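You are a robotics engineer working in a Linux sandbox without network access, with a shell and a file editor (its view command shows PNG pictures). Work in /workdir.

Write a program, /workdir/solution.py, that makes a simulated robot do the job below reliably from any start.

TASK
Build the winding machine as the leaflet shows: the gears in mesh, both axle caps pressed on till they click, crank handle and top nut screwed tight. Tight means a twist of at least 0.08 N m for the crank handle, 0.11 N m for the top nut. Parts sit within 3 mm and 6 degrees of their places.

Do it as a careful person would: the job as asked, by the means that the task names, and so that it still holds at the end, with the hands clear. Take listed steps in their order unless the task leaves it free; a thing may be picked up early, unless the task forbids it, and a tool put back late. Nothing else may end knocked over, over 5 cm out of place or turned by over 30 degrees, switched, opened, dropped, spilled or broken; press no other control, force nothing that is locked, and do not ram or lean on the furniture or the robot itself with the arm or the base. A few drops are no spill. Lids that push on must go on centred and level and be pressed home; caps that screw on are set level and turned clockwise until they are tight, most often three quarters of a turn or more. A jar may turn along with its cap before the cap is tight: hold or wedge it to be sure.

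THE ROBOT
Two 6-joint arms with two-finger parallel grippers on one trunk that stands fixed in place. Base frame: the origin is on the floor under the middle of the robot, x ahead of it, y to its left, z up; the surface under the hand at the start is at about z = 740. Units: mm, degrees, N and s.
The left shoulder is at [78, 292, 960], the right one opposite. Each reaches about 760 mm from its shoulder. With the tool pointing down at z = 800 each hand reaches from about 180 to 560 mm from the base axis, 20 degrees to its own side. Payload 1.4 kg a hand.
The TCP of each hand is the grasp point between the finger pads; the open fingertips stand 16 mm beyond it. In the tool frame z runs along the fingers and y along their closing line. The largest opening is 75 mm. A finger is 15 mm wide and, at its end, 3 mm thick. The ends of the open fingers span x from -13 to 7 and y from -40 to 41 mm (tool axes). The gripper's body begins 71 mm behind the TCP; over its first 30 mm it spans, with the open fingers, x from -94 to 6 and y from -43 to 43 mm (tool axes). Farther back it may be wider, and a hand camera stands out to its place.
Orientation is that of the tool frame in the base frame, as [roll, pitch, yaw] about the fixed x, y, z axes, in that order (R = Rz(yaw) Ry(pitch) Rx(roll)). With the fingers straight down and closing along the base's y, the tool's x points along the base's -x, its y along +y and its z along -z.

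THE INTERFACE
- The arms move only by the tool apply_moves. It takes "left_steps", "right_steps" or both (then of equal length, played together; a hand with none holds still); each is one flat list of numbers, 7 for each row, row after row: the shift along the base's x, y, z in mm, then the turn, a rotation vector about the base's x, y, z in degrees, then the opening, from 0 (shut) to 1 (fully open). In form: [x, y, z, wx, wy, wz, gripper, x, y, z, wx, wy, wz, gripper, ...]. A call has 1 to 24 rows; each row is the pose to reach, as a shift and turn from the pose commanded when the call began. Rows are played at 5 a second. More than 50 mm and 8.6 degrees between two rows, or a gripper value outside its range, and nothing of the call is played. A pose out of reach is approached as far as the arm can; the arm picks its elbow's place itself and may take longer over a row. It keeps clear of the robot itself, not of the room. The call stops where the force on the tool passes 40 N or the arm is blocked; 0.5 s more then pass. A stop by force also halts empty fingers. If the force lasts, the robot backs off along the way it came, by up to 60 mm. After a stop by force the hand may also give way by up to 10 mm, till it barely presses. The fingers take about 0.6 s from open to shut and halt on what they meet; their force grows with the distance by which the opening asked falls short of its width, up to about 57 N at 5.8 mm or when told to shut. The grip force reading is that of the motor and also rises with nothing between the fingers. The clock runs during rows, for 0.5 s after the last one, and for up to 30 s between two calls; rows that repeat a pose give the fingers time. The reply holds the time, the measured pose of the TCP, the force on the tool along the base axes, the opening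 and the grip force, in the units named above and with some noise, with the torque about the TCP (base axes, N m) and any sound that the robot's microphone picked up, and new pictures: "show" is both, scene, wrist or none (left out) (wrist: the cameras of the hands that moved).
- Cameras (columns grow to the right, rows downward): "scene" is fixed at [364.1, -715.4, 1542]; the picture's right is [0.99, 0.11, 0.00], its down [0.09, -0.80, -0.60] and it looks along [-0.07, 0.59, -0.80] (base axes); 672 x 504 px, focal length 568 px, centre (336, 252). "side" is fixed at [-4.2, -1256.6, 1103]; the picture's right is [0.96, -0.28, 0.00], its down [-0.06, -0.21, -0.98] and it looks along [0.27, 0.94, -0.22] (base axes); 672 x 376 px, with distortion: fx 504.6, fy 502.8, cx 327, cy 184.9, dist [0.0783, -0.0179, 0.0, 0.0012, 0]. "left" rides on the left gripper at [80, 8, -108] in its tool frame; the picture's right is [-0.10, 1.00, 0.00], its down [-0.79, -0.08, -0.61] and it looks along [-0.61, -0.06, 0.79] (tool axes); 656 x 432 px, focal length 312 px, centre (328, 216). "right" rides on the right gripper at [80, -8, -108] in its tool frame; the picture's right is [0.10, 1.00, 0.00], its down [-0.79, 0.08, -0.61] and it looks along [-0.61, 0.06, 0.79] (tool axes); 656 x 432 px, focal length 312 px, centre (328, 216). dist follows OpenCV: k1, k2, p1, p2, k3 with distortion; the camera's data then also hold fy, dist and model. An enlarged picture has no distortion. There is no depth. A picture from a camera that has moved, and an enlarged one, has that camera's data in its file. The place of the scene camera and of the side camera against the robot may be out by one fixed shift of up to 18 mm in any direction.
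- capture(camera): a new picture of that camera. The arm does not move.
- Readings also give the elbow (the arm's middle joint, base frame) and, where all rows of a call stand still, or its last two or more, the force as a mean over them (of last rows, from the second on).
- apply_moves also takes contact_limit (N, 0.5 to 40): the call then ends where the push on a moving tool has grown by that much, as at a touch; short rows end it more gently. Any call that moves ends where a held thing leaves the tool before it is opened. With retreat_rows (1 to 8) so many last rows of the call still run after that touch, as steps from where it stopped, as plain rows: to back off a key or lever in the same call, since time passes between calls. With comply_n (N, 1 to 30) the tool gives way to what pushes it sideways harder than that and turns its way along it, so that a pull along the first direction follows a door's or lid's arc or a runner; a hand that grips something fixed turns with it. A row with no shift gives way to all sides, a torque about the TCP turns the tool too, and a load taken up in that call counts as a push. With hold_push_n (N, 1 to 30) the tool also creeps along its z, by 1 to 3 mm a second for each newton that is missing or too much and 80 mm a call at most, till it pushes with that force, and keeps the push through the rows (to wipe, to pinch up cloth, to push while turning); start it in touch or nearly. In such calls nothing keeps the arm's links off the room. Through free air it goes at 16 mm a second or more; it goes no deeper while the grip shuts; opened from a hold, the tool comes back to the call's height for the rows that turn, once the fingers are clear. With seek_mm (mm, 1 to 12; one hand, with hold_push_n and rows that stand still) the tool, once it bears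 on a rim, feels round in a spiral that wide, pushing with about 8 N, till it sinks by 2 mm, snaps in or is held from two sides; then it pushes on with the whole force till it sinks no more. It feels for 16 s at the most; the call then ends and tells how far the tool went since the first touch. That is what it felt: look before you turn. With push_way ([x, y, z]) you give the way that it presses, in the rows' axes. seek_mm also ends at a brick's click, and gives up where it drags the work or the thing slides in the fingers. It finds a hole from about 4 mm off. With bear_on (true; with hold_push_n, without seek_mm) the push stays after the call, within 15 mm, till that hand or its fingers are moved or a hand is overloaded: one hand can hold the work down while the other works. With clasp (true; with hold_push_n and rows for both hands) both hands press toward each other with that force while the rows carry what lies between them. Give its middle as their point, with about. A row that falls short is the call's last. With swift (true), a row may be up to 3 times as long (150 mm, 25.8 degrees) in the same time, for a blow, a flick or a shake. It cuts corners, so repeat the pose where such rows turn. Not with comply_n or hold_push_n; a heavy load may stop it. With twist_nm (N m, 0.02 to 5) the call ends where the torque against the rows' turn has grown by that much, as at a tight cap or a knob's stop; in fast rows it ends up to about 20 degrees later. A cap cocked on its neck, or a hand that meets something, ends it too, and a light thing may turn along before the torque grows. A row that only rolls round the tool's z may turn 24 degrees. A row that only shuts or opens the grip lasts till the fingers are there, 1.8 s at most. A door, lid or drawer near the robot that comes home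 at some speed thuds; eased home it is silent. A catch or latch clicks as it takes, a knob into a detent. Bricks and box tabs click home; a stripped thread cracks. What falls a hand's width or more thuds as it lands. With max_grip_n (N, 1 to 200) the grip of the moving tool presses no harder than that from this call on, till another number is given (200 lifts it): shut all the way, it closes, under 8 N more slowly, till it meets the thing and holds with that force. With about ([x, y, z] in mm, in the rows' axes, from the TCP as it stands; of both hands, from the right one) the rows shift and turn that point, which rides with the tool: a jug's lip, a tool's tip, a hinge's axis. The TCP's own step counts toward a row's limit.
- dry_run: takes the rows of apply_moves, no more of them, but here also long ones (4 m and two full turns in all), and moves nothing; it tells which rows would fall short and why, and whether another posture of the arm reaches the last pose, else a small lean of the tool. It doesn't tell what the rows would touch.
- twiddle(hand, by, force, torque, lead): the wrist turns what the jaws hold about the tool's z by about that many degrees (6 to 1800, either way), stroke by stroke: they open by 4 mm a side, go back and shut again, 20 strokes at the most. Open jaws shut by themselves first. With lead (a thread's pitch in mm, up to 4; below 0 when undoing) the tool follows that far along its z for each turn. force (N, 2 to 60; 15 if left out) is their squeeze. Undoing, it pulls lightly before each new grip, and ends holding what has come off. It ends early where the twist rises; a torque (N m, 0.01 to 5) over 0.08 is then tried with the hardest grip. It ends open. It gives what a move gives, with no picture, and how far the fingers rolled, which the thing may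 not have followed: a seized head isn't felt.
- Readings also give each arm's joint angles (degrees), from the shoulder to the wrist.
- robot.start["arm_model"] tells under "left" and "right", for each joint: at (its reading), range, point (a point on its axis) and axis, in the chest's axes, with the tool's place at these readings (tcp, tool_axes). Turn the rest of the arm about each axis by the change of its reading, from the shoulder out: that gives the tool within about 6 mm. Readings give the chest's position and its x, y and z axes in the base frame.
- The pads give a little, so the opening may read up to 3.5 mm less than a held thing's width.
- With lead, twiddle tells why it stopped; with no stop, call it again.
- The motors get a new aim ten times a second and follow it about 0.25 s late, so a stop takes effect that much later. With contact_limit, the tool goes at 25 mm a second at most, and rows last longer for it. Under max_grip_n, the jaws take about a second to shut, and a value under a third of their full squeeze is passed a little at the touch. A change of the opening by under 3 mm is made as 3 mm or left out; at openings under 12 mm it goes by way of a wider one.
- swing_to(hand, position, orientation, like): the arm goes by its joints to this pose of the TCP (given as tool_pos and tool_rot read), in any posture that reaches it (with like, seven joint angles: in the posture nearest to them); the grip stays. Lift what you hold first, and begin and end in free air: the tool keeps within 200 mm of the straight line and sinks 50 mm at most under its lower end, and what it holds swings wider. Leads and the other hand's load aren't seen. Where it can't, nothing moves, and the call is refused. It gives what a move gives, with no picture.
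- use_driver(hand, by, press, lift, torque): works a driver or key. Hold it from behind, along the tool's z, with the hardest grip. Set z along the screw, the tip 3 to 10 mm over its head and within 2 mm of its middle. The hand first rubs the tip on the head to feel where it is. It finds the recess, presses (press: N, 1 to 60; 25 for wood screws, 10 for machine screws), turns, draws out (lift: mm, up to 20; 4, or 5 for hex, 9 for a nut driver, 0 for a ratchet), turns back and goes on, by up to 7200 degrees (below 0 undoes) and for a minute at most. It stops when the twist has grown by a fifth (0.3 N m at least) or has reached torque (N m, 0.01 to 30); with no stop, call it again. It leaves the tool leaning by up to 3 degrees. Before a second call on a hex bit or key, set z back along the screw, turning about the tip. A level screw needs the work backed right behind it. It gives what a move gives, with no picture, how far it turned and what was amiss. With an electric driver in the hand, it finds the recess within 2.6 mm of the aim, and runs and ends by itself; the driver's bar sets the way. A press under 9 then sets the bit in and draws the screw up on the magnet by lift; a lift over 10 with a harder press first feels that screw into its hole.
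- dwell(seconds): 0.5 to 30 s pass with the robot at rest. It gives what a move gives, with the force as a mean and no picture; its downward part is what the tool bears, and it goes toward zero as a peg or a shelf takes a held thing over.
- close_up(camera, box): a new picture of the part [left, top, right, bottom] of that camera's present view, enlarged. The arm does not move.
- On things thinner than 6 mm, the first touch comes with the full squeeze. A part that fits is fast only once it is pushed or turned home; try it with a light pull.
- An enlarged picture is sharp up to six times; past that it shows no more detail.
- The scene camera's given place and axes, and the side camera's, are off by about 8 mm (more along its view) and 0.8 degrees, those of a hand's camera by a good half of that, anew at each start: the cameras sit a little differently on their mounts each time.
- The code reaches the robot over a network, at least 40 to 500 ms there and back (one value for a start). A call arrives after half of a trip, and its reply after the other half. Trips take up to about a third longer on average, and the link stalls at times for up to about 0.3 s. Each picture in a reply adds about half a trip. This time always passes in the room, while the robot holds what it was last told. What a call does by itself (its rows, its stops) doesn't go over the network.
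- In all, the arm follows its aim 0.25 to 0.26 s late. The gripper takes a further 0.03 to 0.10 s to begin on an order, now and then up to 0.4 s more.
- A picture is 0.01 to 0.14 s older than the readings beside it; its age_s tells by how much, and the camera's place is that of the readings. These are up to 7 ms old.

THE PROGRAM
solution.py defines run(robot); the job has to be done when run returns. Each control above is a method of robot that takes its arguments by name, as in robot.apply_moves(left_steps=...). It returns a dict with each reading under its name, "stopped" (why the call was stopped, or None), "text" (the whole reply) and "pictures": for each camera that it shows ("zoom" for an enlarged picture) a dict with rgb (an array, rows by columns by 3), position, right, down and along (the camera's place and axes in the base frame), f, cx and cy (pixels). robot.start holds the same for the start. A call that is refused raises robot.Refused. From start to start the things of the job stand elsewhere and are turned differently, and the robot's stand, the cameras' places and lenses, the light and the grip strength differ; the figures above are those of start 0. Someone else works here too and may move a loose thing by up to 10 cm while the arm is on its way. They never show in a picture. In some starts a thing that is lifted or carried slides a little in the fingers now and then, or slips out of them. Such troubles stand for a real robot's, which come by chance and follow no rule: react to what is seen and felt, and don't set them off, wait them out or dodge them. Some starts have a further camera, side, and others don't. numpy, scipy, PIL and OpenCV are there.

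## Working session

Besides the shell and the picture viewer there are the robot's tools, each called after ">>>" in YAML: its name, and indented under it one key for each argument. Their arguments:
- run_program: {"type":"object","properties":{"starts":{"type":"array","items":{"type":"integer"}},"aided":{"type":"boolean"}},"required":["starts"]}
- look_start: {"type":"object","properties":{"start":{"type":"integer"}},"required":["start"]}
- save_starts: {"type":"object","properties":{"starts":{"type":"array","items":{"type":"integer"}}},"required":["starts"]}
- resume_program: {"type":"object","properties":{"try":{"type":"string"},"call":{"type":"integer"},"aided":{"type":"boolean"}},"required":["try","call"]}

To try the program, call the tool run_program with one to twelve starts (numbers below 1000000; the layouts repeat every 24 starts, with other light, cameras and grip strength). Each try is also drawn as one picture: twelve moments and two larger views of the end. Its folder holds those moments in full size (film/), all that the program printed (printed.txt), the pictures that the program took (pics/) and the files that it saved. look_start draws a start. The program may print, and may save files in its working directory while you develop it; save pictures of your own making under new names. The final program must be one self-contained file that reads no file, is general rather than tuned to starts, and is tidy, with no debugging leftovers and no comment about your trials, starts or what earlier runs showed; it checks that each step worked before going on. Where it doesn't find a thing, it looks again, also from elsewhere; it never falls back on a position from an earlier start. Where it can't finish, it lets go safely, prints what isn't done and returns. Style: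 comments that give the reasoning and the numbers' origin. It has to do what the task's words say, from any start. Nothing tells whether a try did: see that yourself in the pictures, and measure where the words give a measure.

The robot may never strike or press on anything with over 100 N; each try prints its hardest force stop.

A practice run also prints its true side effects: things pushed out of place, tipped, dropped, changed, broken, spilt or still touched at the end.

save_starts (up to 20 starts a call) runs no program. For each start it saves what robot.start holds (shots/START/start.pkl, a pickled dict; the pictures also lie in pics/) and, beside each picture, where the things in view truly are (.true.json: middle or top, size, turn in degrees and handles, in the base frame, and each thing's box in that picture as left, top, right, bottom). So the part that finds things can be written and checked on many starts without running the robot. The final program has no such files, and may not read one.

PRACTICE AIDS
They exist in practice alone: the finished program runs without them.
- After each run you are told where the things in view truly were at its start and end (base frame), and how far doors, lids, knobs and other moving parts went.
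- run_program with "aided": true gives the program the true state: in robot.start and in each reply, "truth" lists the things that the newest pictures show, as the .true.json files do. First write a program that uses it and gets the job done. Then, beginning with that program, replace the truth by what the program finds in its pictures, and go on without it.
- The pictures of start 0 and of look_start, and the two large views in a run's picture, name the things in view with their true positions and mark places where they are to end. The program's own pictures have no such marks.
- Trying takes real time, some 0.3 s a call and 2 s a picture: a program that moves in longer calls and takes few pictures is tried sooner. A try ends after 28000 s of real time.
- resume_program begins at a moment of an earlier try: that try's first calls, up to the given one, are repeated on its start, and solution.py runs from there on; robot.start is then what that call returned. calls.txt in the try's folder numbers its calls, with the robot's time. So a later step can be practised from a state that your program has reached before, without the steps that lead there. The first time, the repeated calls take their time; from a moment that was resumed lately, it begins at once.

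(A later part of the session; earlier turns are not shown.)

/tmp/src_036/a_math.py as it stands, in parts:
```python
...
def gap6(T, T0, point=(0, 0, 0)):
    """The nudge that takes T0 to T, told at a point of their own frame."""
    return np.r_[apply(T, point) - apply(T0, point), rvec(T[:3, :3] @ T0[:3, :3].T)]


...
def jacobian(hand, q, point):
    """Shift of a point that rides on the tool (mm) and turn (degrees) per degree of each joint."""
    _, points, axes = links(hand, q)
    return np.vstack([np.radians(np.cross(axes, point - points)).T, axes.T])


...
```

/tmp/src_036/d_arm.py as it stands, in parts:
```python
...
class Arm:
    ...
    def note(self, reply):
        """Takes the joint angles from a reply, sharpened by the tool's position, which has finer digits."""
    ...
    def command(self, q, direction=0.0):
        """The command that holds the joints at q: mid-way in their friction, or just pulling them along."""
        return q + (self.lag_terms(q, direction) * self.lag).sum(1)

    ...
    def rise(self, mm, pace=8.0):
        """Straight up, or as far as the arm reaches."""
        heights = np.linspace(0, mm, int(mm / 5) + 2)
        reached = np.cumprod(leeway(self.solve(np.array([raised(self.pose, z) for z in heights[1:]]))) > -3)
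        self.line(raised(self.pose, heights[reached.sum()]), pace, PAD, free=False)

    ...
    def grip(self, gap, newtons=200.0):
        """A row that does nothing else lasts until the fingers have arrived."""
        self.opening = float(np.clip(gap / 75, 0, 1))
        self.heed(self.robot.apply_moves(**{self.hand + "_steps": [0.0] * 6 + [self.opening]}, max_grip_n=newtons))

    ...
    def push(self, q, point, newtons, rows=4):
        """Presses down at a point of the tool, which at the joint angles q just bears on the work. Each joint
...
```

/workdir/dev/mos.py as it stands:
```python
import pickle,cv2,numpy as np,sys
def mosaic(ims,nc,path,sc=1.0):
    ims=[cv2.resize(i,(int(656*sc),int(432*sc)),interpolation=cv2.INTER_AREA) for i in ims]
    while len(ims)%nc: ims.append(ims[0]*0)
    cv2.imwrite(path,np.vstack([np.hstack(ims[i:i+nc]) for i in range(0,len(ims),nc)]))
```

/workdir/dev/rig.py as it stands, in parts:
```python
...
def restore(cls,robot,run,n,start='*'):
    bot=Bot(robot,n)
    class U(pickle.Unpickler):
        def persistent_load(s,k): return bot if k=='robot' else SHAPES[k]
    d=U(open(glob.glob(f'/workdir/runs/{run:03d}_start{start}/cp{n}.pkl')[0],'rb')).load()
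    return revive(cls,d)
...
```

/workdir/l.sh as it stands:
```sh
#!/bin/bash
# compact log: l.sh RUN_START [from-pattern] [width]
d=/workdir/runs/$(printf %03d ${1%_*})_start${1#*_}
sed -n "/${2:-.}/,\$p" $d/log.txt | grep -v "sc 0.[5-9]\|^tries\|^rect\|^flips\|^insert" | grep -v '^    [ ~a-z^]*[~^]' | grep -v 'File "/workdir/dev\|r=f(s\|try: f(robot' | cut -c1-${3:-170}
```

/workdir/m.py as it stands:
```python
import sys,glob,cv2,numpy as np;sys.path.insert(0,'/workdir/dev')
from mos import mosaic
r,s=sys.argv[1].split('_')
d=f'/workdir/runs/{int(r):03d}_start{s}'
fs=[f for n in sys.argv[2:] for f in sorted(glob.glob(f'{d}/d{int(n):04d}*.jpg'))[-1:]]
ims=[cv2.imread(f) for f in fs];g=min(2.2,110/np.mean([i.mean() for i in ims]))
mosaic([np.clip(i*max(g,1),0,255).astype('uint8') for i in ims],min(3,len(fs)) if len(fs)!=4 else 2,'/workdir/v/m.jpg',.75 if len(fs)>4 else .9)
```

```bash
cd /workdir; ./l.sh 37_3 "===== first" 220 | head -60; ./l.sh 37_6 "===== first" 200 | head -150
```

```text
===== first cap
 250 find first cap -> 
 262 clasp right first cap 18.0 -> 
 265 take right first cap 18.0 -> 1.00
 269 bring right 35.0 -> 
 285 ease right 8.5 -> 
push 10 [-0.3, -0.4, 13.9] []
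   ## 291 heard: snap
push 18 [1.0, 0.7, 22.2] ['heard: snap']
 296 leave right 35.0 -> -0.24
   TRUE first cap: in base [-4.12  0.07] foot 26.0 top 40.0 yaw 86.0 tilt 0 base [396.0, -107.0] -13.0 0
== checkpoint 296  t=551 real=590 cpu=156
===== second cap
 300 find second cap -> 
 311 clasp right second cap 18.0 -> 
 314 take right second cap 18.0 -> 1.00
   317 r base     f410 sc 0.00 0.00 d [0. 0. 0. 0. 0. 0.] FAILED
   325 r base     f415 sc 0.44 0.45 d [-0.7 -1.2 -1.5  0.2 -0.1 -0. ] 1.0s
 326 bring right 35.0 -> 
 342 ease right 8.5 -> 
push 10 [0.7, -0.1, 14.5] []
   ## stop 348 stopped in row 5 (right hand): the arm was blocked; the commanded pose is now the measured one
TROUBLE 348 the right arm was stopped in row 5 (right hand): the arm was blocked; the commanded pose is now the measured one ['build:82', 'put_cap:133', 'snap:121', 'push:260', 'send:124', 'heed:132']
At the second cap: the right arm was stopped in row 5 (right hand): the arm was blocked; the commanded pose is now the measured one.
rose 4.59610873361396
TROUBLE 357 the right arm fell 16 mm short ['find_slab:160', 'overview:146', 'park:33', 'go:27', 'travel:182', 'follow:162']
FOLLOW 357 the right arm fell 16 mm short from [ 23.66  19.55 125.52  -7.11  92.68   5.56] to [-22.05   1.76 105.03  73.99  87.92 -22.24] at [-22.8    1.55 109.31  72.51  89.22 -23.94] [-22.8, 1.5, 0.0, 109.3, 72.5, 89.2
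At the second cap: the right arm fell 16 mm short.
TROUBLE 370 the right arm fell 17 mm short ['build:78', 'recover:61', 'set_down:184', 'go:27', 'travel:182', 'follow:162']
FOLLOW 370 the right arm fell 17 mm short from [-23.03 -11.99 107.31  73.13 100.61 -34.52] to [ 50.54  -6.59 128.66  -1.99  85.54  -4.99] at [ 52.29  -6.39 129.57  -0.6   87.21  -4.83] [52.3, -6.4, 0.0, 129.6, -0.6, 87.2
At the second cap: the right arm fell 17 mm short.
TROUBLE 378 the right arm fell 17 mm short ['find_slab:160', 'overview:146', 'park:33', 'go:27', 'travel:182', 'follow:162']
FOLLOW 378 the right arm fell 17 mm short from [ 53.5   -8.41 125.68   7.78  87.91  -4.91] to [-22.03   1.76 105.02  73.96  87.94 -22.18] at [-22.79   2.25 108.84  72.84  89.83 -23.62] [-22.8, 2.3, 0.0, 108.8, 72.8, 89.8
At the second cap: the right arm fell 17 mm short.
TROUBLE 390 the right arm fell 17 mm short ['build:78', 'recover:61', 'set_down:184', 'go:27', 'travel:182', 'follow:162']
FOLLOW 390 the right arm fell 17 mm short from [-23.15   2.05 106.3   78.46  90.11 -24.25] to [ -9.97  -0.85 114.83  78.84  97.45 -21.28] at [-10.72  -0.2  119.15  77.81  98.31 -22.09] [-10.7, -0.2, 0.0, 119.1, 77.8, 98.
At the second cap: the right arm fell 17 mm short.
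TROUBLE 398 the right arm fell 15 mm short ['find_slab:160', 'overview:146', 'park:33', 'go:27', 'travel:182', 'follow:162']
FOLLOW 398 the right arm fell 15 mm short from [-10.87  -1.03 118.22  82.94  98.57 -22.43] to [-22.13   1.73 105.05  73.95  87.96 -22.27] at [-23.01   2.57 108.15  72.93  89.12 -22.79] [-23.0, 2.6, 0.0, 108.1, 72.9, 89.1
At the second cap: the right arm fell 15 mm short.
TROUBLE 398 the second cap could not be fitted ['build:90']
Traceback (most recent call last):
  File "solution.py", line 9, in run
    whole(w)
  File "/workdir/src/l_run.py", line 90, in build
    raise Trouble(f"the {name} could not be fitted")
a_math.Trouble: the second cap could not be fitted
===== first cap
 244 find first cap -> 
 256 clasp right first cap 18.0 -> 
 259 take right first cap 18.0 -> 1.00
 272 clasp left first cap 18.0 -> 
 278 hand_over right 18.0 -> 
 285 bring left 35.0 -> 
   ## stop 312 stopped in row 4 (left hand): it sank and bears again, or is held from two sides; the commanded pose is now the measured one
TROUBLE 312 the left arm was stopped in row 4 (left hand): it sank and bears again, or is held from two sides; the commanded pose is now the measured one ['build:82', 'put_cap:130', 'ease:189', 'press
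At the first cap: the left arm was stopped in row 4 (left hand): it sank and bears again, or is held from two sides; the commanded pose is now the measured one.
rose 0.03647727315717475
   322 l irst cap f1260 sc 0.14 d [0. 0. 0. 0. 0. 0.] FAILED
TROUBLE 322 the first cap is not where it was ['build:78', 'recover:52', 'free_hands:43', 'leave:214', 'height:226', '__init__:14']
At the first cap: the first cap is not where it was.
   338 r irst cap f1870 sc 0.22 d [0. 0. 0. 0. 0. 0.] FAILED
TROUBLE 338 the first cap is not where it was ['build:78', 'recover:65', 'height:226', '__init__:14']
 342 find first cap -> 
 354 clasp right first cap 18.0 -> 
 357 take right first cap 18.0 -> 1.00
   364 l irst cap f1868 sc 0.28 0.83 d [ 2.9  3.4  0.2 -0.7  1.   3.2] 0.3s
 369 clasp left first cap 18.0 -> 
 375 hand_over right 18.0 -> 
 382 bring left 35.0 -> 
   ## stop 414 stopped in row 4 (left hand): it sank and bears again, or is held from two sides; the commanded pose is now the measured one
TROUBLE 414 the left arm was stopped in row 4 (left hand): it sank and bears again, or is held from two sides; the commanded pose is now the measured one ['build:82', 'put_cap:130', 'ease:189', 'press
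At the first cap: the left arm was stopped in row 4 (left hand): it sank and bears again, or is held from two sides; the commanded pose is now the measured one.
   420 l irst cap f1870 sc 0.39 0.70 d [-0.3  0.3 -0.7  4.7  0.1 -1.7] 0.2s
 435 bring left 35.0 -> 
   ## stop 459 stopped in row 4 (left hand): it sank and bears again, or is held from two sides; the commanded pose is now the measured one
TROUBLE 459 the left arm was stopped in row 4 (left hand): it sank and bears again, or is held from two sides; the commanded pose is now the measured one ['build:82', 'put_cap:130', 'ease:189', 'press
At the first cap: the left arm was stopped in row 4 (left hand): it sank and bears again, or is held from two sides; the commanded pose is now the measured one.
 481 set_down left -> 
 485 find first cap -> 
 496 clasp right first cap 18.0 -> 
 499 take right first cap 18.0 -> 1.00
 503 bring right 35.0 -> 
 519 ease right 8.5 -> 
push 10 [3.3, 0.9, 15.3] []
push 18 [1.0, 0.0, 23.0] []
   ## 526 heard: snap
push 25 [2.5, 1.9, 29.0] ['heard: snap']
 531 leave right 35.0 -> -0.39
   TRUE first cap: in base [-3.12 -0.53] foot 26.0 top 40.0 yaw 168.0 tilt 0 base [439.0, -133.0] 62.0 0
== checkpoint 531  t=964 real=1072 cpu=267
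===== second cap
 537 find second cap -> 
 549 clasp right second cap 18.0 -> 
 552 take right second cap 18.0 -> 1.00
 557 bring right 35.0 -> 
 572 ease right 8.5 -> 
   ## 577 heard: snap
push 10 [1.5, 1.1, 13.6] ['heard: snap']
 582 leave right 35.0 -> 0.03
   TRUE second cap: in base [75.18 -0.8 ] foot 26.0 top 40.0 yaw 155.0 tilt 0 base [439.0, -133.0] 62.0 0
== checkpoint 582  t=1040 real=1145 cpu=277
===== yarn plate
 587 find yarn plate -> 
 599 clasp left yarn plate 38.7 -> 
 602 take left yarn plate 38.7 -> 1.00
   ## stop 603 stopped in row 5 (left hand): the held thing left the tool; the commanded pose is now the measured one
TROUBLE 603 the left arm was stopped in row 5 (left hand): the held thing left the tool; the commanded pose is now the measured one ['bring:227', 'go:27', 'travel:182', 'follow:158', 'send:124', 'heed
FOLLOW 603 the left arm was stopped in row 5 (left hand): the held thing left the tool; the commanded pose is now the measured one from [20.45 41.97 93.62  6.21 94.25  4.59] to [37.28 30.65 67.91 26.3
At the yarn plate: the left arm was stopped in row 5 (left hand): the held thing left the tool; the commanded pose is now the measured one.
 620 find yarn plate -> 
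 630 clasp left yarn plate 38.7 -> 
 633 take left yarn plate 38.7 -> 1.00
 638 bring left 105.0 -> 
 652 lower left 20.4 90.0 2.5 0.0 -> 27.92
 667 lower left 20.4 90.0 2.5 0.0 -> 27.82
 680 lower left 20.4 90.0 2.5 0.0 -> 27.84
TROUBLE 680 the yarn plate does not go on ['build:82', 'put_plate:68', 'enter:178']
At the yarn plate: the yarn plate does not go on.
rose 4.908033084105114
   695 l rn plate f912 sc 0.48 0.48 d [ 0.  0. -0.  0.  0.  0.] 0.4s
 702 set_down left -> 
 706 find yarn plate -> 
 719 clasp right yarn plate 38.7 -> 
 722 take right yarn plate 38.7 -> 1.00
 727 bring right 105.0 -> 
 744 lower right 20.4 90.0 2.5 0.0 -> 27.36
 759 lower right 20.4 90.0 2.5 0.0 -> 27.37
 774 lower right 20.4 90.0 2.5 0.0 -> 27.39
TROUBLE 774 the yarn plate does not go on ['build:82', 'put_plate:68', 'enter:178']
At the yarn plate: the yarn plate does not go on.
rose 6.222577032444519
 792 bring right 105.0 -> 
 809 lower right 20.4 90.0 2.5 0.0 -> 27.28
 824 lower right 20.4 90.0 2.5 0.0 -> 27.43
 836 lower right 20.4 90.0 2.5 0.0 -> 27.36
TROUBLE 836 the yarn plate does not go on ['build:82', 'put_plate:68', 'enter:178']
At the yarn plate: the yarn plate does not go on.
rose 6.10195119212176
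 859 set_down right -> 
 863 find yarn plate -> 
 878 clasp right yarn plate 38.7 -> 
 881 take right yarn plate 38.7 -> 1.00
 886 bring right 105.0 -> 
 900 lower right 20.4 90.0 2.5 0.0 -> 27.20
 911 lower right 20.4 90.0 2.5 0.0 -> 27.24
 921 lower right 20.4 90.0 2.5 0.0 -> 27.11
TROUBLE 921 the yarn plate does not go on ['build:82', 'put_plate:68', 'enter:178']
At the yarn plate: the yarn plate does not go on.
rose 5.803561246516892
 938 bring right 105.0 -> 
 951 lower right 20.4 90.0 2.5 0.0 -> 27.28
 963 lower right 20.4 90.0 2.5 0.0 -> 27.03
 973 lower right 20.4 90.0 2.5 0.0 -> 27.29
TROUBLE 973 the yarn plate does not go on ['build:82', 'put_plate:68', 'enter:178']
At the yarn plate: the yarn plate does not go on.
TROUBLE 973 the yarn plate could not be fitted ['build:90']
Traceback (most recent call last):
  File "solution.py", line 9, in run
    whole(w)
  File "/workdir/src/l_run.py", line 90, in build
    raise Trouble(f"the {name} could not be fitted")
a_math.Trouble: the yarn plate could not be fitted
```

```bash
cd /workdir; python3 - <<'E'
import sys;sys.path.insert(0,'dev')
from rig import *
for run,ns in (('037_start1',[397]),('037_start3',[285,342]),('037_start6',[519,572])):
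    L=pickle.load(open(f'runs/{run}/log.pkl','rb'))
    for n in ns:
        l=[l for l in L if l['n']<=n][-1];q=l['q'];h=l['hand']
        torque=jacobian(h,q,fk(h,q)[:3,3])[2]*-np.degrees(1)/1000;lead=torque*(1/STIFFNESS+BENDING)
        print(run,n,q,[gap6(fk(h,q+lead*k),fk(h,q)) for k in (10,18)],lead*18)
E
grep -n "^ *\(28[5-9]\|29[0-9]\|30[0-9]\|31[0-9]\|32[0-2]\) " runs/037_start6/log.txt | cut -c1-150; python3 m.py 37_6 287 293 301 302 310 311
```

```text
037_start1 397 [ 24.27  42.32  86.56  19.5   76.43 -25.59] [array([-46.98,  24.73, -54.43,   6.15,  11.24,   0.59]), array([-88.71,  46.39, -88.75,  11.16,  20.18,   0.91])] [ 0.    7.23  5.05 10.66  2.06  0.21]
037_start3 285 [ 28.84  33.29 100.    36.99  90.17  11.99] [array([-16.91, -11.23, -24.81,  -2.76,   3.86,   0.01]), array([-31.55, -20.82, -43.14,  -4.98,   6.94,   0.05])] [-0.    5.26  3.43 -0.21  1.   -0.15]
037_start3 342 [ 23.81  24.89 125.92 -14.56  92.64   5.68] [array([-57.52, -24.96, -51.5 ,  -5.87,  13.48,   0.16]), array([-108.49,  -47.13,  -80.81,  -10.54,   24.28,    0.28])] [-0.    6.06  4.83 15.57 -0.28 -0.16]
037_start6 519 [24.03 39.33 89.89 41.3  88.79 -7.48] [array([-18.86,  -7.95, -28.25,  -1.87,   4.54,   0.02]), array([-35.33, -14.94, -49.26,  -3.36,   8.17,   0.02])] [-0.    5.68  3.54 -0.4  -0.26  0.  ]
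037_start6 572 [28.39 53.51 64.36 54.12 95.47 36.81] [array([-18.67, -12.34, -37.14,  -3.32,   4.73,  -0.04]), array([-35.59, -23.29, -64.87,  -5.98,   8.51,  -0.02])] [-0.    6.61  3.84 -0.13  1.21 -0.04]
182: 285 bring left 35.0 -> 
183:   287 l irst cap f1868 sc 0.76 0.74 d [-0. -0.  0.  0.  0. -0.] 0.2s
184:   288 l base     f509 sc 0.79 0.79 d [-1.5 -0.1  1.2 -0.  -0.1 -0.2] 1.2s
185:   290 l irst cap f1870 sc 0.73 0.72 d [-0.  0.  0.  0.  0. -0.] 0.2s
186:   291 l base     f517 sc 0.77 0.77 d [-0.4  0.2  0.6 -0.  -0.   0. ] 1.0s
187:   301 l irst cap f1868 sc 0.67 0.68 d [-0.   0.  -0.   0.1 -0.   0.1] 0.2s
188:   302 l base     f493 sc 0.78 0.78 d [-0.2 -0.6  0.2  0.  -0.  -0.1] 1.3s
189:   304 l irst cap f1868 sc 0.69 0.69 d [-0.  -0.   0.   0.   0.  -0.1] 0.2s
190:   305 l base     f498 sc 0.76 0.77 d [-0.2  0.9  0.5 -0.   0.  -0. ] 1.2s
191:   310 l irst cap f1870 sc 0.67 0.67 d [ 0. -0.  0.  0. -0.  0.] 0.2s
192:   311 l base     f492 sc 0.79 0.79 d [-0.3 -0.9  0.   0.  -0.  -0.1] 1.2s
197:   321 l base     f405 sc 0.79 0.79 d [-1.9 -0.2  1.9 -0.1 -0.2 -0. ] 1.3s
198:   322 l irst cap f1260 sc 0.14 d [0. 0. 0. 0. 0. 0.] FAILED
```

```bash
cd /workdir; cp solution.py /tmp/sol_full.py; cat > solution.py <<'E'
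import numpy as np
def show(t,r): print(t,r['right_tool_pos'],r['right_tool_rot'],r['right_force'],r['stopped'],[l for l in r['text'].splitlines() if 'heard' in l])
def run(robot):
    show('start',robot.start)
    for k in range(8):
        r=robot.apply_moves(right_steps=[-6.4,-2.8,-3.6,-0.6,1.35,0,0]*2);show(k,r)
        if r['stopped']: print(r['text'][:600]);break
    r=robot.apply_moves(right_steps=[0,0,0,0,0,0,0]*3);show('rest',r)
    for n in (15,30):
        r=robot.apply_moves(right_steps=[0,0,0,0,0,0,0]*14,hold_push_n=n,push_way=[0,0,-1]);show(f'hold{n}',r)
    r=robot.apply_moves(right_steps=[0,0,0,0,0,0,0]*3);show('rest',r)
E
```

```text
(no output)
```

>>> resume_program:
  try: "037_start3"
  call: 347
  aided: true

```text
start 3: the program ran to its end; ended at 660 s after 7 calls; force stops 0; side effects: gear winder large is still touched; gear winder cap0 is still touched; picture: runs/038_start3/film.png
truly, at the start (base frame, mm): machine base middle [396.0, -107.0, 816.0], turned -13.0 degrees; large gear middle [535.0, -384.0, 757.0], turned -24.0 degrees; idler gear middle [380.0, -279.0, 757.0], turned -85.0 degrees; spindle gear middle [282.0, -414.0, 778.0], turned 37.0 degrees; yarn plate middle [475.0, 156.0, 754.0], turned 141.0 degrees; winding core middle [564.0, 333.0, 774.0], turned 148.0 degrees; yarn guide middle [478.0, 292.0, 801.0], turned -2.0 degrees; axle cap middle [570.0, -500.0, 747.0], turned 172.0 degrees; axle cap middle [356.0, -395.0, 753.0], turned 28.0 degrees; crank handle middle [525.0, -536.0, 749.0], turned 115.0 degrees; top nut middle [565.0, 254.0, 752.0], turned 53.0 degrees; machine parts board middle [416.0, 234.0, 751.0], turned -92.0 degrees; gear board middle [433.0, -370.0, 749.0],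 turned -91.0 degrees; machine leaflet middle [690.0, -76.0, 873.0], turned -91.0 degrees
truly, at the end (base frame, mm): machine base middle [396.0, -107.0, 816.0], turned -13.0 degrees; large gear middle [469.0, -124.0, 775.0], turned -67.0 degrees; idler gear middle [393.0, -106.0, 775.0], turned -85.0 degrees; spindle gear middle [351.0, -96.0, 798.0], turned 37.0 degrees; yarn plate middle [475.0, 156.0, 754.0], turned 141.0 degrees; winding core middle [564.0, 333.0, 774.0], turned 148.0 degrees; yarn guide middle [478.0, 292.0, 801.0], turned -2.0 degrees; axle cap middle [469.0, -124.0, 794.0], turned -129.0 degrees; axle cap middle [393.0, -106.0, 794.0], turned 73.0 degrees; crank handle middle [525.0, -536.0, 749.0], turned 115.0 degrees; top nut middle [565.0, 254.0, 752.0], turned 53.0 degrees; machine leaflet middle [690.0, -76.0, 873.0], turned -91.0 degrees; gear board middle [433.0, -370.0, 749.0], turned -91.0 degrees; machine parts board middle [416.0, 234.0, 751.0], turned -92.0 degrees
truly, parts that move: light switch rocker turns from -7 (shut) to 7 (open) degrees: 7 at the start, 7 to 7 on the way, 7 at the end
start [457.9, -128.7, 802.8] [177.7, 43.0, -163.7] [0.0, 0.1, 13.8] None []
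0 [457.9, -129.0, 802.7] [177.6, 43.1, -163.8] [0.9, 1.0, 14.5] None []
1 [458.1, -130.0, 802.2] [177.7, 43.1, -163.9] [0.0, 0.6, 15.3] None []
2 [461.5, -127.5, 805.8] [177.2, 44.1, -164.2] [0.0, -0.3, 1.3] stopped in row 2 (right hand): the arm was blocked; the commanded pose is now the measured one []
time_s: 650.4
left_tool_pos: [259.9, 395.7, 972.4]
left_tool_rot: [177.5, -2.1, -177.0]
left_force: [-0.3, -0.8, 1.1]
left_wrist_torque: [-0.03, -0.01, 0.02]
left_finger_gap: 75.0
left_grasp_force: 0.0
left_joint angles: [-19.9, -0.9, 0.0, 107.7, 74.5, 93.0, -17.0]
left_elbow: [75.1, 305.1, 1224.0]
right_tool_pos: [461.5, -127.5, 805.8]
right_tool_rot: [177.2, 44.1, -164.2]
right_force: [0.0, -0.3, 1.3]
right_wrist_torque: [-0.01, 0.07, -0.02]
right_finger_gap: 16.9
right_grasp_force: 44.6
right_joint angles: [23.7, 25.6, 0.0, 126.7, -16.4, 92.7, 5.7]
right_elbow: [182.9, -246.0, 1198.0]
right
rest [461.8, -127.4, 806.2] [177.2, 44.2, -164.2] [-0.9, -0.1, 1.7] None []
hold15 [462.1, -127.5, 804.8] [177.2, 44.4, -164.3] [-9.8, -4.1, 17.1] None []
hold30 [465.7, -126.5, 795.1] [177.3, 45.6, -164.4] [-20.2, -8.0, 30.6] None ['heard: snap']
rest [466.1, -126.4, 795.3] [177.4, 45.7, -164.3] [-20.3, -7.8, 31.6] None []
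```

View /workdir/v/m.jpg

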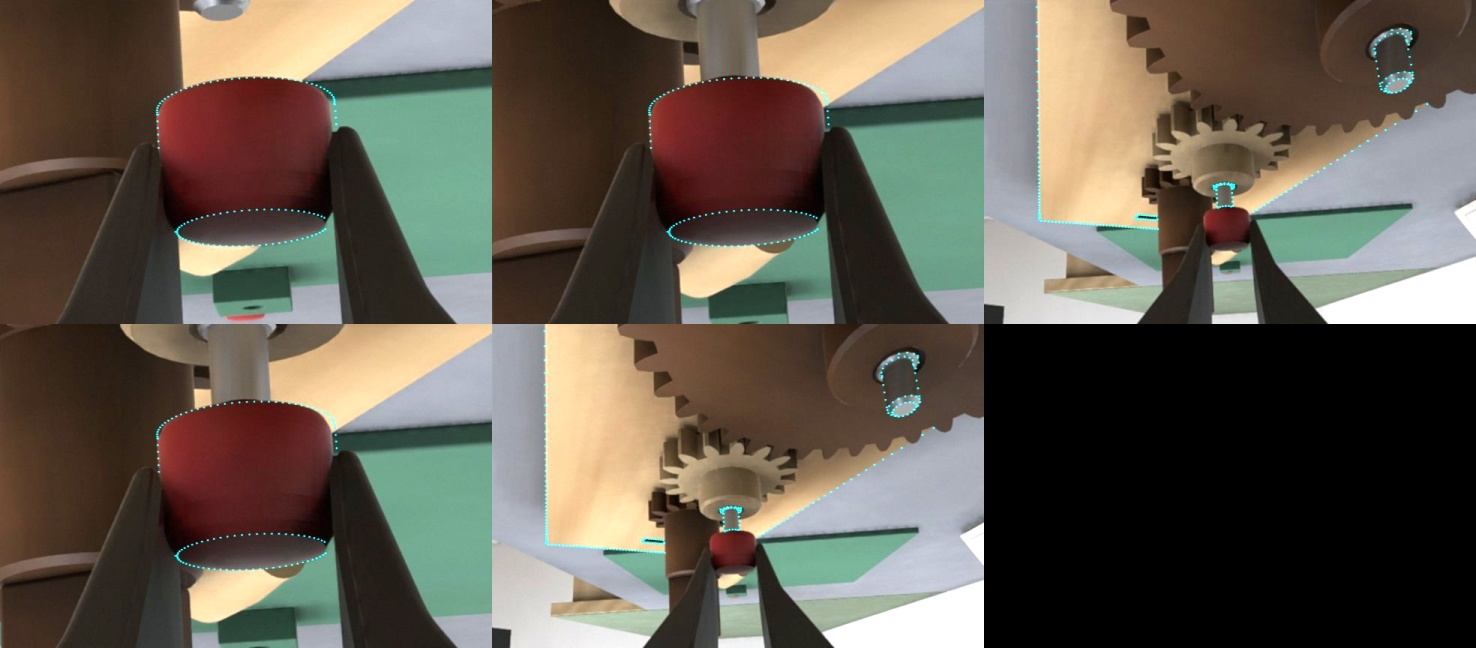

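```bash
cd /workdir; cat > solution.py <<'E'
import sys;sys.path.insert(0,'/workdir/dev')
from rig import *
def show(t,r): print(t,r['time_s'],r['right_tool_pos'],r['right_tool_rot'],r['right_force'],r['stopped'],[l for l in r['text'].splitlines() if 'heard' in l])
def run(robot):
    w=restore(Job,robot,37,296,3);a=w.arms['right'];a.opening=0
    for k in range(8):
        r=robot.apply_moves(right_steps=[-6.4,-2.8,-3.6,-0.6,1.35,0,0]*2)
        if r['stopped']: break
    show('stop',r);a.note(r)
    T=fk('right',a.command(a.q));print('to',T[:3,3])
    r=robot.swing_to(hand='right',position=T[:3,3].tolist(),orientation=Rotation.from_matrix(T[:3,:3]).as_euler("xyz",degrees=True).tolist());show('swing',r)
    a.note(r);a.aim=T
    q=a.q;pt=np.array([0,0,12.])
    a.push(q,pt,11);show('push',a.reply)
    for n in (22,30):
        r=robot.apply_moves(right_steps=[0,0,0,0,0,0,0]*10,hold_push_n=n,push_way=[0,0,-1]);show(f'hold{n}',r)
    a.note(r)
    T=fk('right',a.command(q));print('to',T[:3,3])
    r=robot.swing_to(hand='right',position=T[:3,3].tolist(),orientation=Rotation.from_matrix(T[:3,:3]).as_euler("xyz",degrees=True).tolist());show('swing',r)
    a.note(r);a.aim=T
    a.grip(35);show('open',a.reply);a.rise(30);show('rise',a.reply)
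E
```

```text
(no output)
```

>>> resume_program:
  try: "037_start3"
  call: 347
  aided: true

```text
start 3: the program ran to its end; ended at 665 s after 11 calls; force stops 0; side effects: none; picture: runs/039_start3/film.png
truly, at the start (base frame, mm): machine base middle [396.0, -107.0, 816.0], turned -13.0 degrees; large gear middle [535.0, -384.0, 757.0], turned -24.0 degrees; idler gear middle [380.0, -279.0, 757.0], turned -85.0 degrees; spindle gear middle [282.0, -414.0, 778.0], turned 37.0 degrees; yarn plate middle [475.0, 156.0, 754.0], turned 141.0 degrees; winding core middle [564.0, 333.0, 774.0], turned 148.0 degrees; yarn guide middle [478.0, 292.0, 801.0], turned -2.0 degrees; axle cap middle [570.0, -500.0, 747.0], turned 172.0 degrees; axle cap middle [356.0, -395.0, 753.0], turned 28.0 degrees; crank handle middle [525.0, -536.0, 749.0], turned 115.0 degrees; top nut middle [565.0, 254.0, 752.0], turned 53.0 degrees; machine parts board middle [416.0, 234.0, 751.0], turned -92.0 degrees; gear board middle [433.0, -370.0, 749.0], turned -91.0 degrees; machine leaflet middle [690.0, -76.0, 873.0], turned -91.0 degrees
truly, at the end (base frame, mm): machine base middle [396.0, -107.0, 816.0], turned -13.0 degrees; large gear middle [469.0, -124.0, 775.0], turned -67.0 degrees; idler gear middle [392.0, -106.0, 775.0], turned -85.0 degrees; spindle gear middle [351.0, -96.0, 798.0], turned 37.0 degrees; yarn plate middle [475.0, 156.0, 754.0], turned 141.0 degrees; winding core middle [564.0, 333.0, 774.0], turned 148.0 degrees; yarn guide middle [478.0, 292.0, 801.0], turned -2.0 degrees; axle cap middle [469.0, -124.0, 794.0], turned -131.0 degrees; axle cap middle [392.0, -106.0, 794.0], turned 73.0 degrees; crank handle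 middle [525.0, -536.0, 749.0], turned 115.0 degrees; top nut middle [565.0, 254.0, 752.0], turned 53.0 degrees; machine leaflet middle [690.0, -76.0, 873.0], turned -91.0 degrees; gear board middle [433.0, -370.0, 749.0], turned -91.0 degrees; machine parts board middle [416.0, 234.0, 751.0], turned -92.0 degrees
stop 651.5 [461.6, -127.7, 806.1] [177.2, 44.1, -164.2] [-0.4, 0.2, 1.3] stopped in row 2 (right hand): the arm was blocked; the commanded pose is now the measured one []
to [ 463.   -127.09  808.92]
swing 652.5 [462.0, -127.3, 806.5] [177.1, 44.3, -164.3] [1.1, -0.5, 1.4] None []
push 654.2 [458.1, -129.2, 802.2] [177.6, 43.4, -163.8] [-0.1, 0.3, 15.6] None []
hold22 657.0 [458.6, -129.6, 801.7] [177.6, 43.6, -163.9] [-5.6, -1.7, 23.0] None []
hold30 659.7 [459.5, -129.5, 791.6] [177.7, 43.7, -163.9] [-10.8, -4.3, 30.5] None ['heard: snap']
to [ 463.4  -126.71  809.37]
swing 660.8 [463.8, -126.9, 800.5] [177.2, 45.0, -164.3] [1.7, 0.3, -3.4] None []
open 662.4 [464.4, -126.3, 801.0] [177.1, 45.2, -164.3] [0.5, -0.3, -0.7] None []
rise 665.1 [464.4, -127.3, 832.3] [177.0, 45.6, -164.4] [-1.0, 0.1, -1.1] None []
```

```bash
cd /workdir; sed -n '/ 84 take/,/ 157 set_down/p' runs/037_start1/log.txt | cut -c1-130; python3 m.py 37_1 88 96 104 120 129 136
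```

```text
 84 take right spindle gear 17.7 -> 1.00
   87 r dle gear f673 sc 0.65 0.65 d [ 0.  -0.   0.1  0.  -0.1 -0. ] 0.5s
   88 r base     f312 sc 0.26 0.46 d [-0.6 -0.8 -5.   0.1 -0.9  0. ] 0.7s
 89 bring right 145.0 -> 
   91 r dle gear f675 sc 0.65 0.66 d [ 0.  -0.   0.1  0.  -0.   0. ] 0.4s
   92 r base     f548 sc 0.61 0.62 d [-0.5 -0.8  0.2  0.1  0.1 -0. ] 1.5s
   94 r dle gear f676 sc 0.66 0.65 d [ 0.  -0.   0.1  0.   0.   0. ] 0.5s
   95 r base     f554 sc 0.60 0.61 d [ 0.6 -0.4  0.5  0.   0.3  0. ] 1.2s
   103 r dle gear f672 sc 0.65 0.66 d [ 0.1 -0.   0.1  0.2 -0.   0.1] 0.5s
   104 r base     f518 sc 0.30 0.30 d [0. 0. 0. 0. 0. 0.] FAILED
TROUBLE 104 the base is not where it was ['enter:176', 'lower:205', 'check:163', 'see_base:75', 'see:69', '__init__:14']
At the spindle gear: the base is not where it was.
rose 8.086997016111354
   111 r dle gear f676 sc 0.67 0.66 d [ 0.  -0.   0.1  0.1  0.1  0.1] 0.5s
rect base 0.71759135 [540.  60.] 128.0
flips [(1.6355099884913824, 0.8202746208026155), (0.8049773779540446, 0.46145254995434326)]
   115 l base     f488 sc 0.82 d [ -1.8 -10.5 -17.6  -0.   -0.1   0. ] 1.2s
   119 r dle gear f677 sc 0.68 0.68 d [ 0.  -0.   0.1  0.   0.   0.1] 0.5s
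   120 r base     f316 sc 0.59 0.54 d [-1.5 -1.8 -1.7  0.2 -0.1 -0. ] 0.7s
 121 bring right 145.0 -> 
   123 r dle gear f677 sc 0.67 0.67 d [ 0.  -0.   0.1  0.   0.   0. ] 0.4s
   124 r base     f544 sc 0.57 0.66 d [ 0.4 -0.3 -1.4  0.  -0.3  0. ] 0.9s
   126 r dle gear f678 sc 0.68 0.68 d [ 0.  -0.   0.1  0.  -0.   0. ] 0.5s
   127 r base     f543 sc 0.55 0.58 d [-0.3 -0.3 -0.   0.   0.  -0. ] 1.4s
   135 r dle gear f674 sc 0.69 0.67 d [ 0.1 -0.   0.1 -0.  -0.1  0.1] 0.5s
   136 r base     f529 sc 0.30 0.30 d [0. 0. 0. 0. 0. 0.] FAILED
TROUBLE 136 the base is not where it was ['enter:176', 'lower:205', 'check:163', 'see_base:75', 'see:69', '__init__:14']
At the spindle gear: the base is not where it was.
rose 11.46516704543751
   143 r dle gear f678 sc 0.67 0.67 d [ 0.  -0.   0.1 -0.   0.   0. ] 0.4s
rect base 0.6271998 [536.  72.] 128.0
flips [(1.6459902948713823, 0.8207101480895492), (0.7957163259287134, 0.4748197804459119)]
   147 l base     f496 sc 0.82 d [-3.5 -5.4 -9.7 -0.  -0.  -0. ] 1.2s
   150 r dle gear f678 sc 0.66 0.66 d [ 0.  -0.   0.  -0.   0.   0.1] 0.5s
 157 set_down right -> 
```

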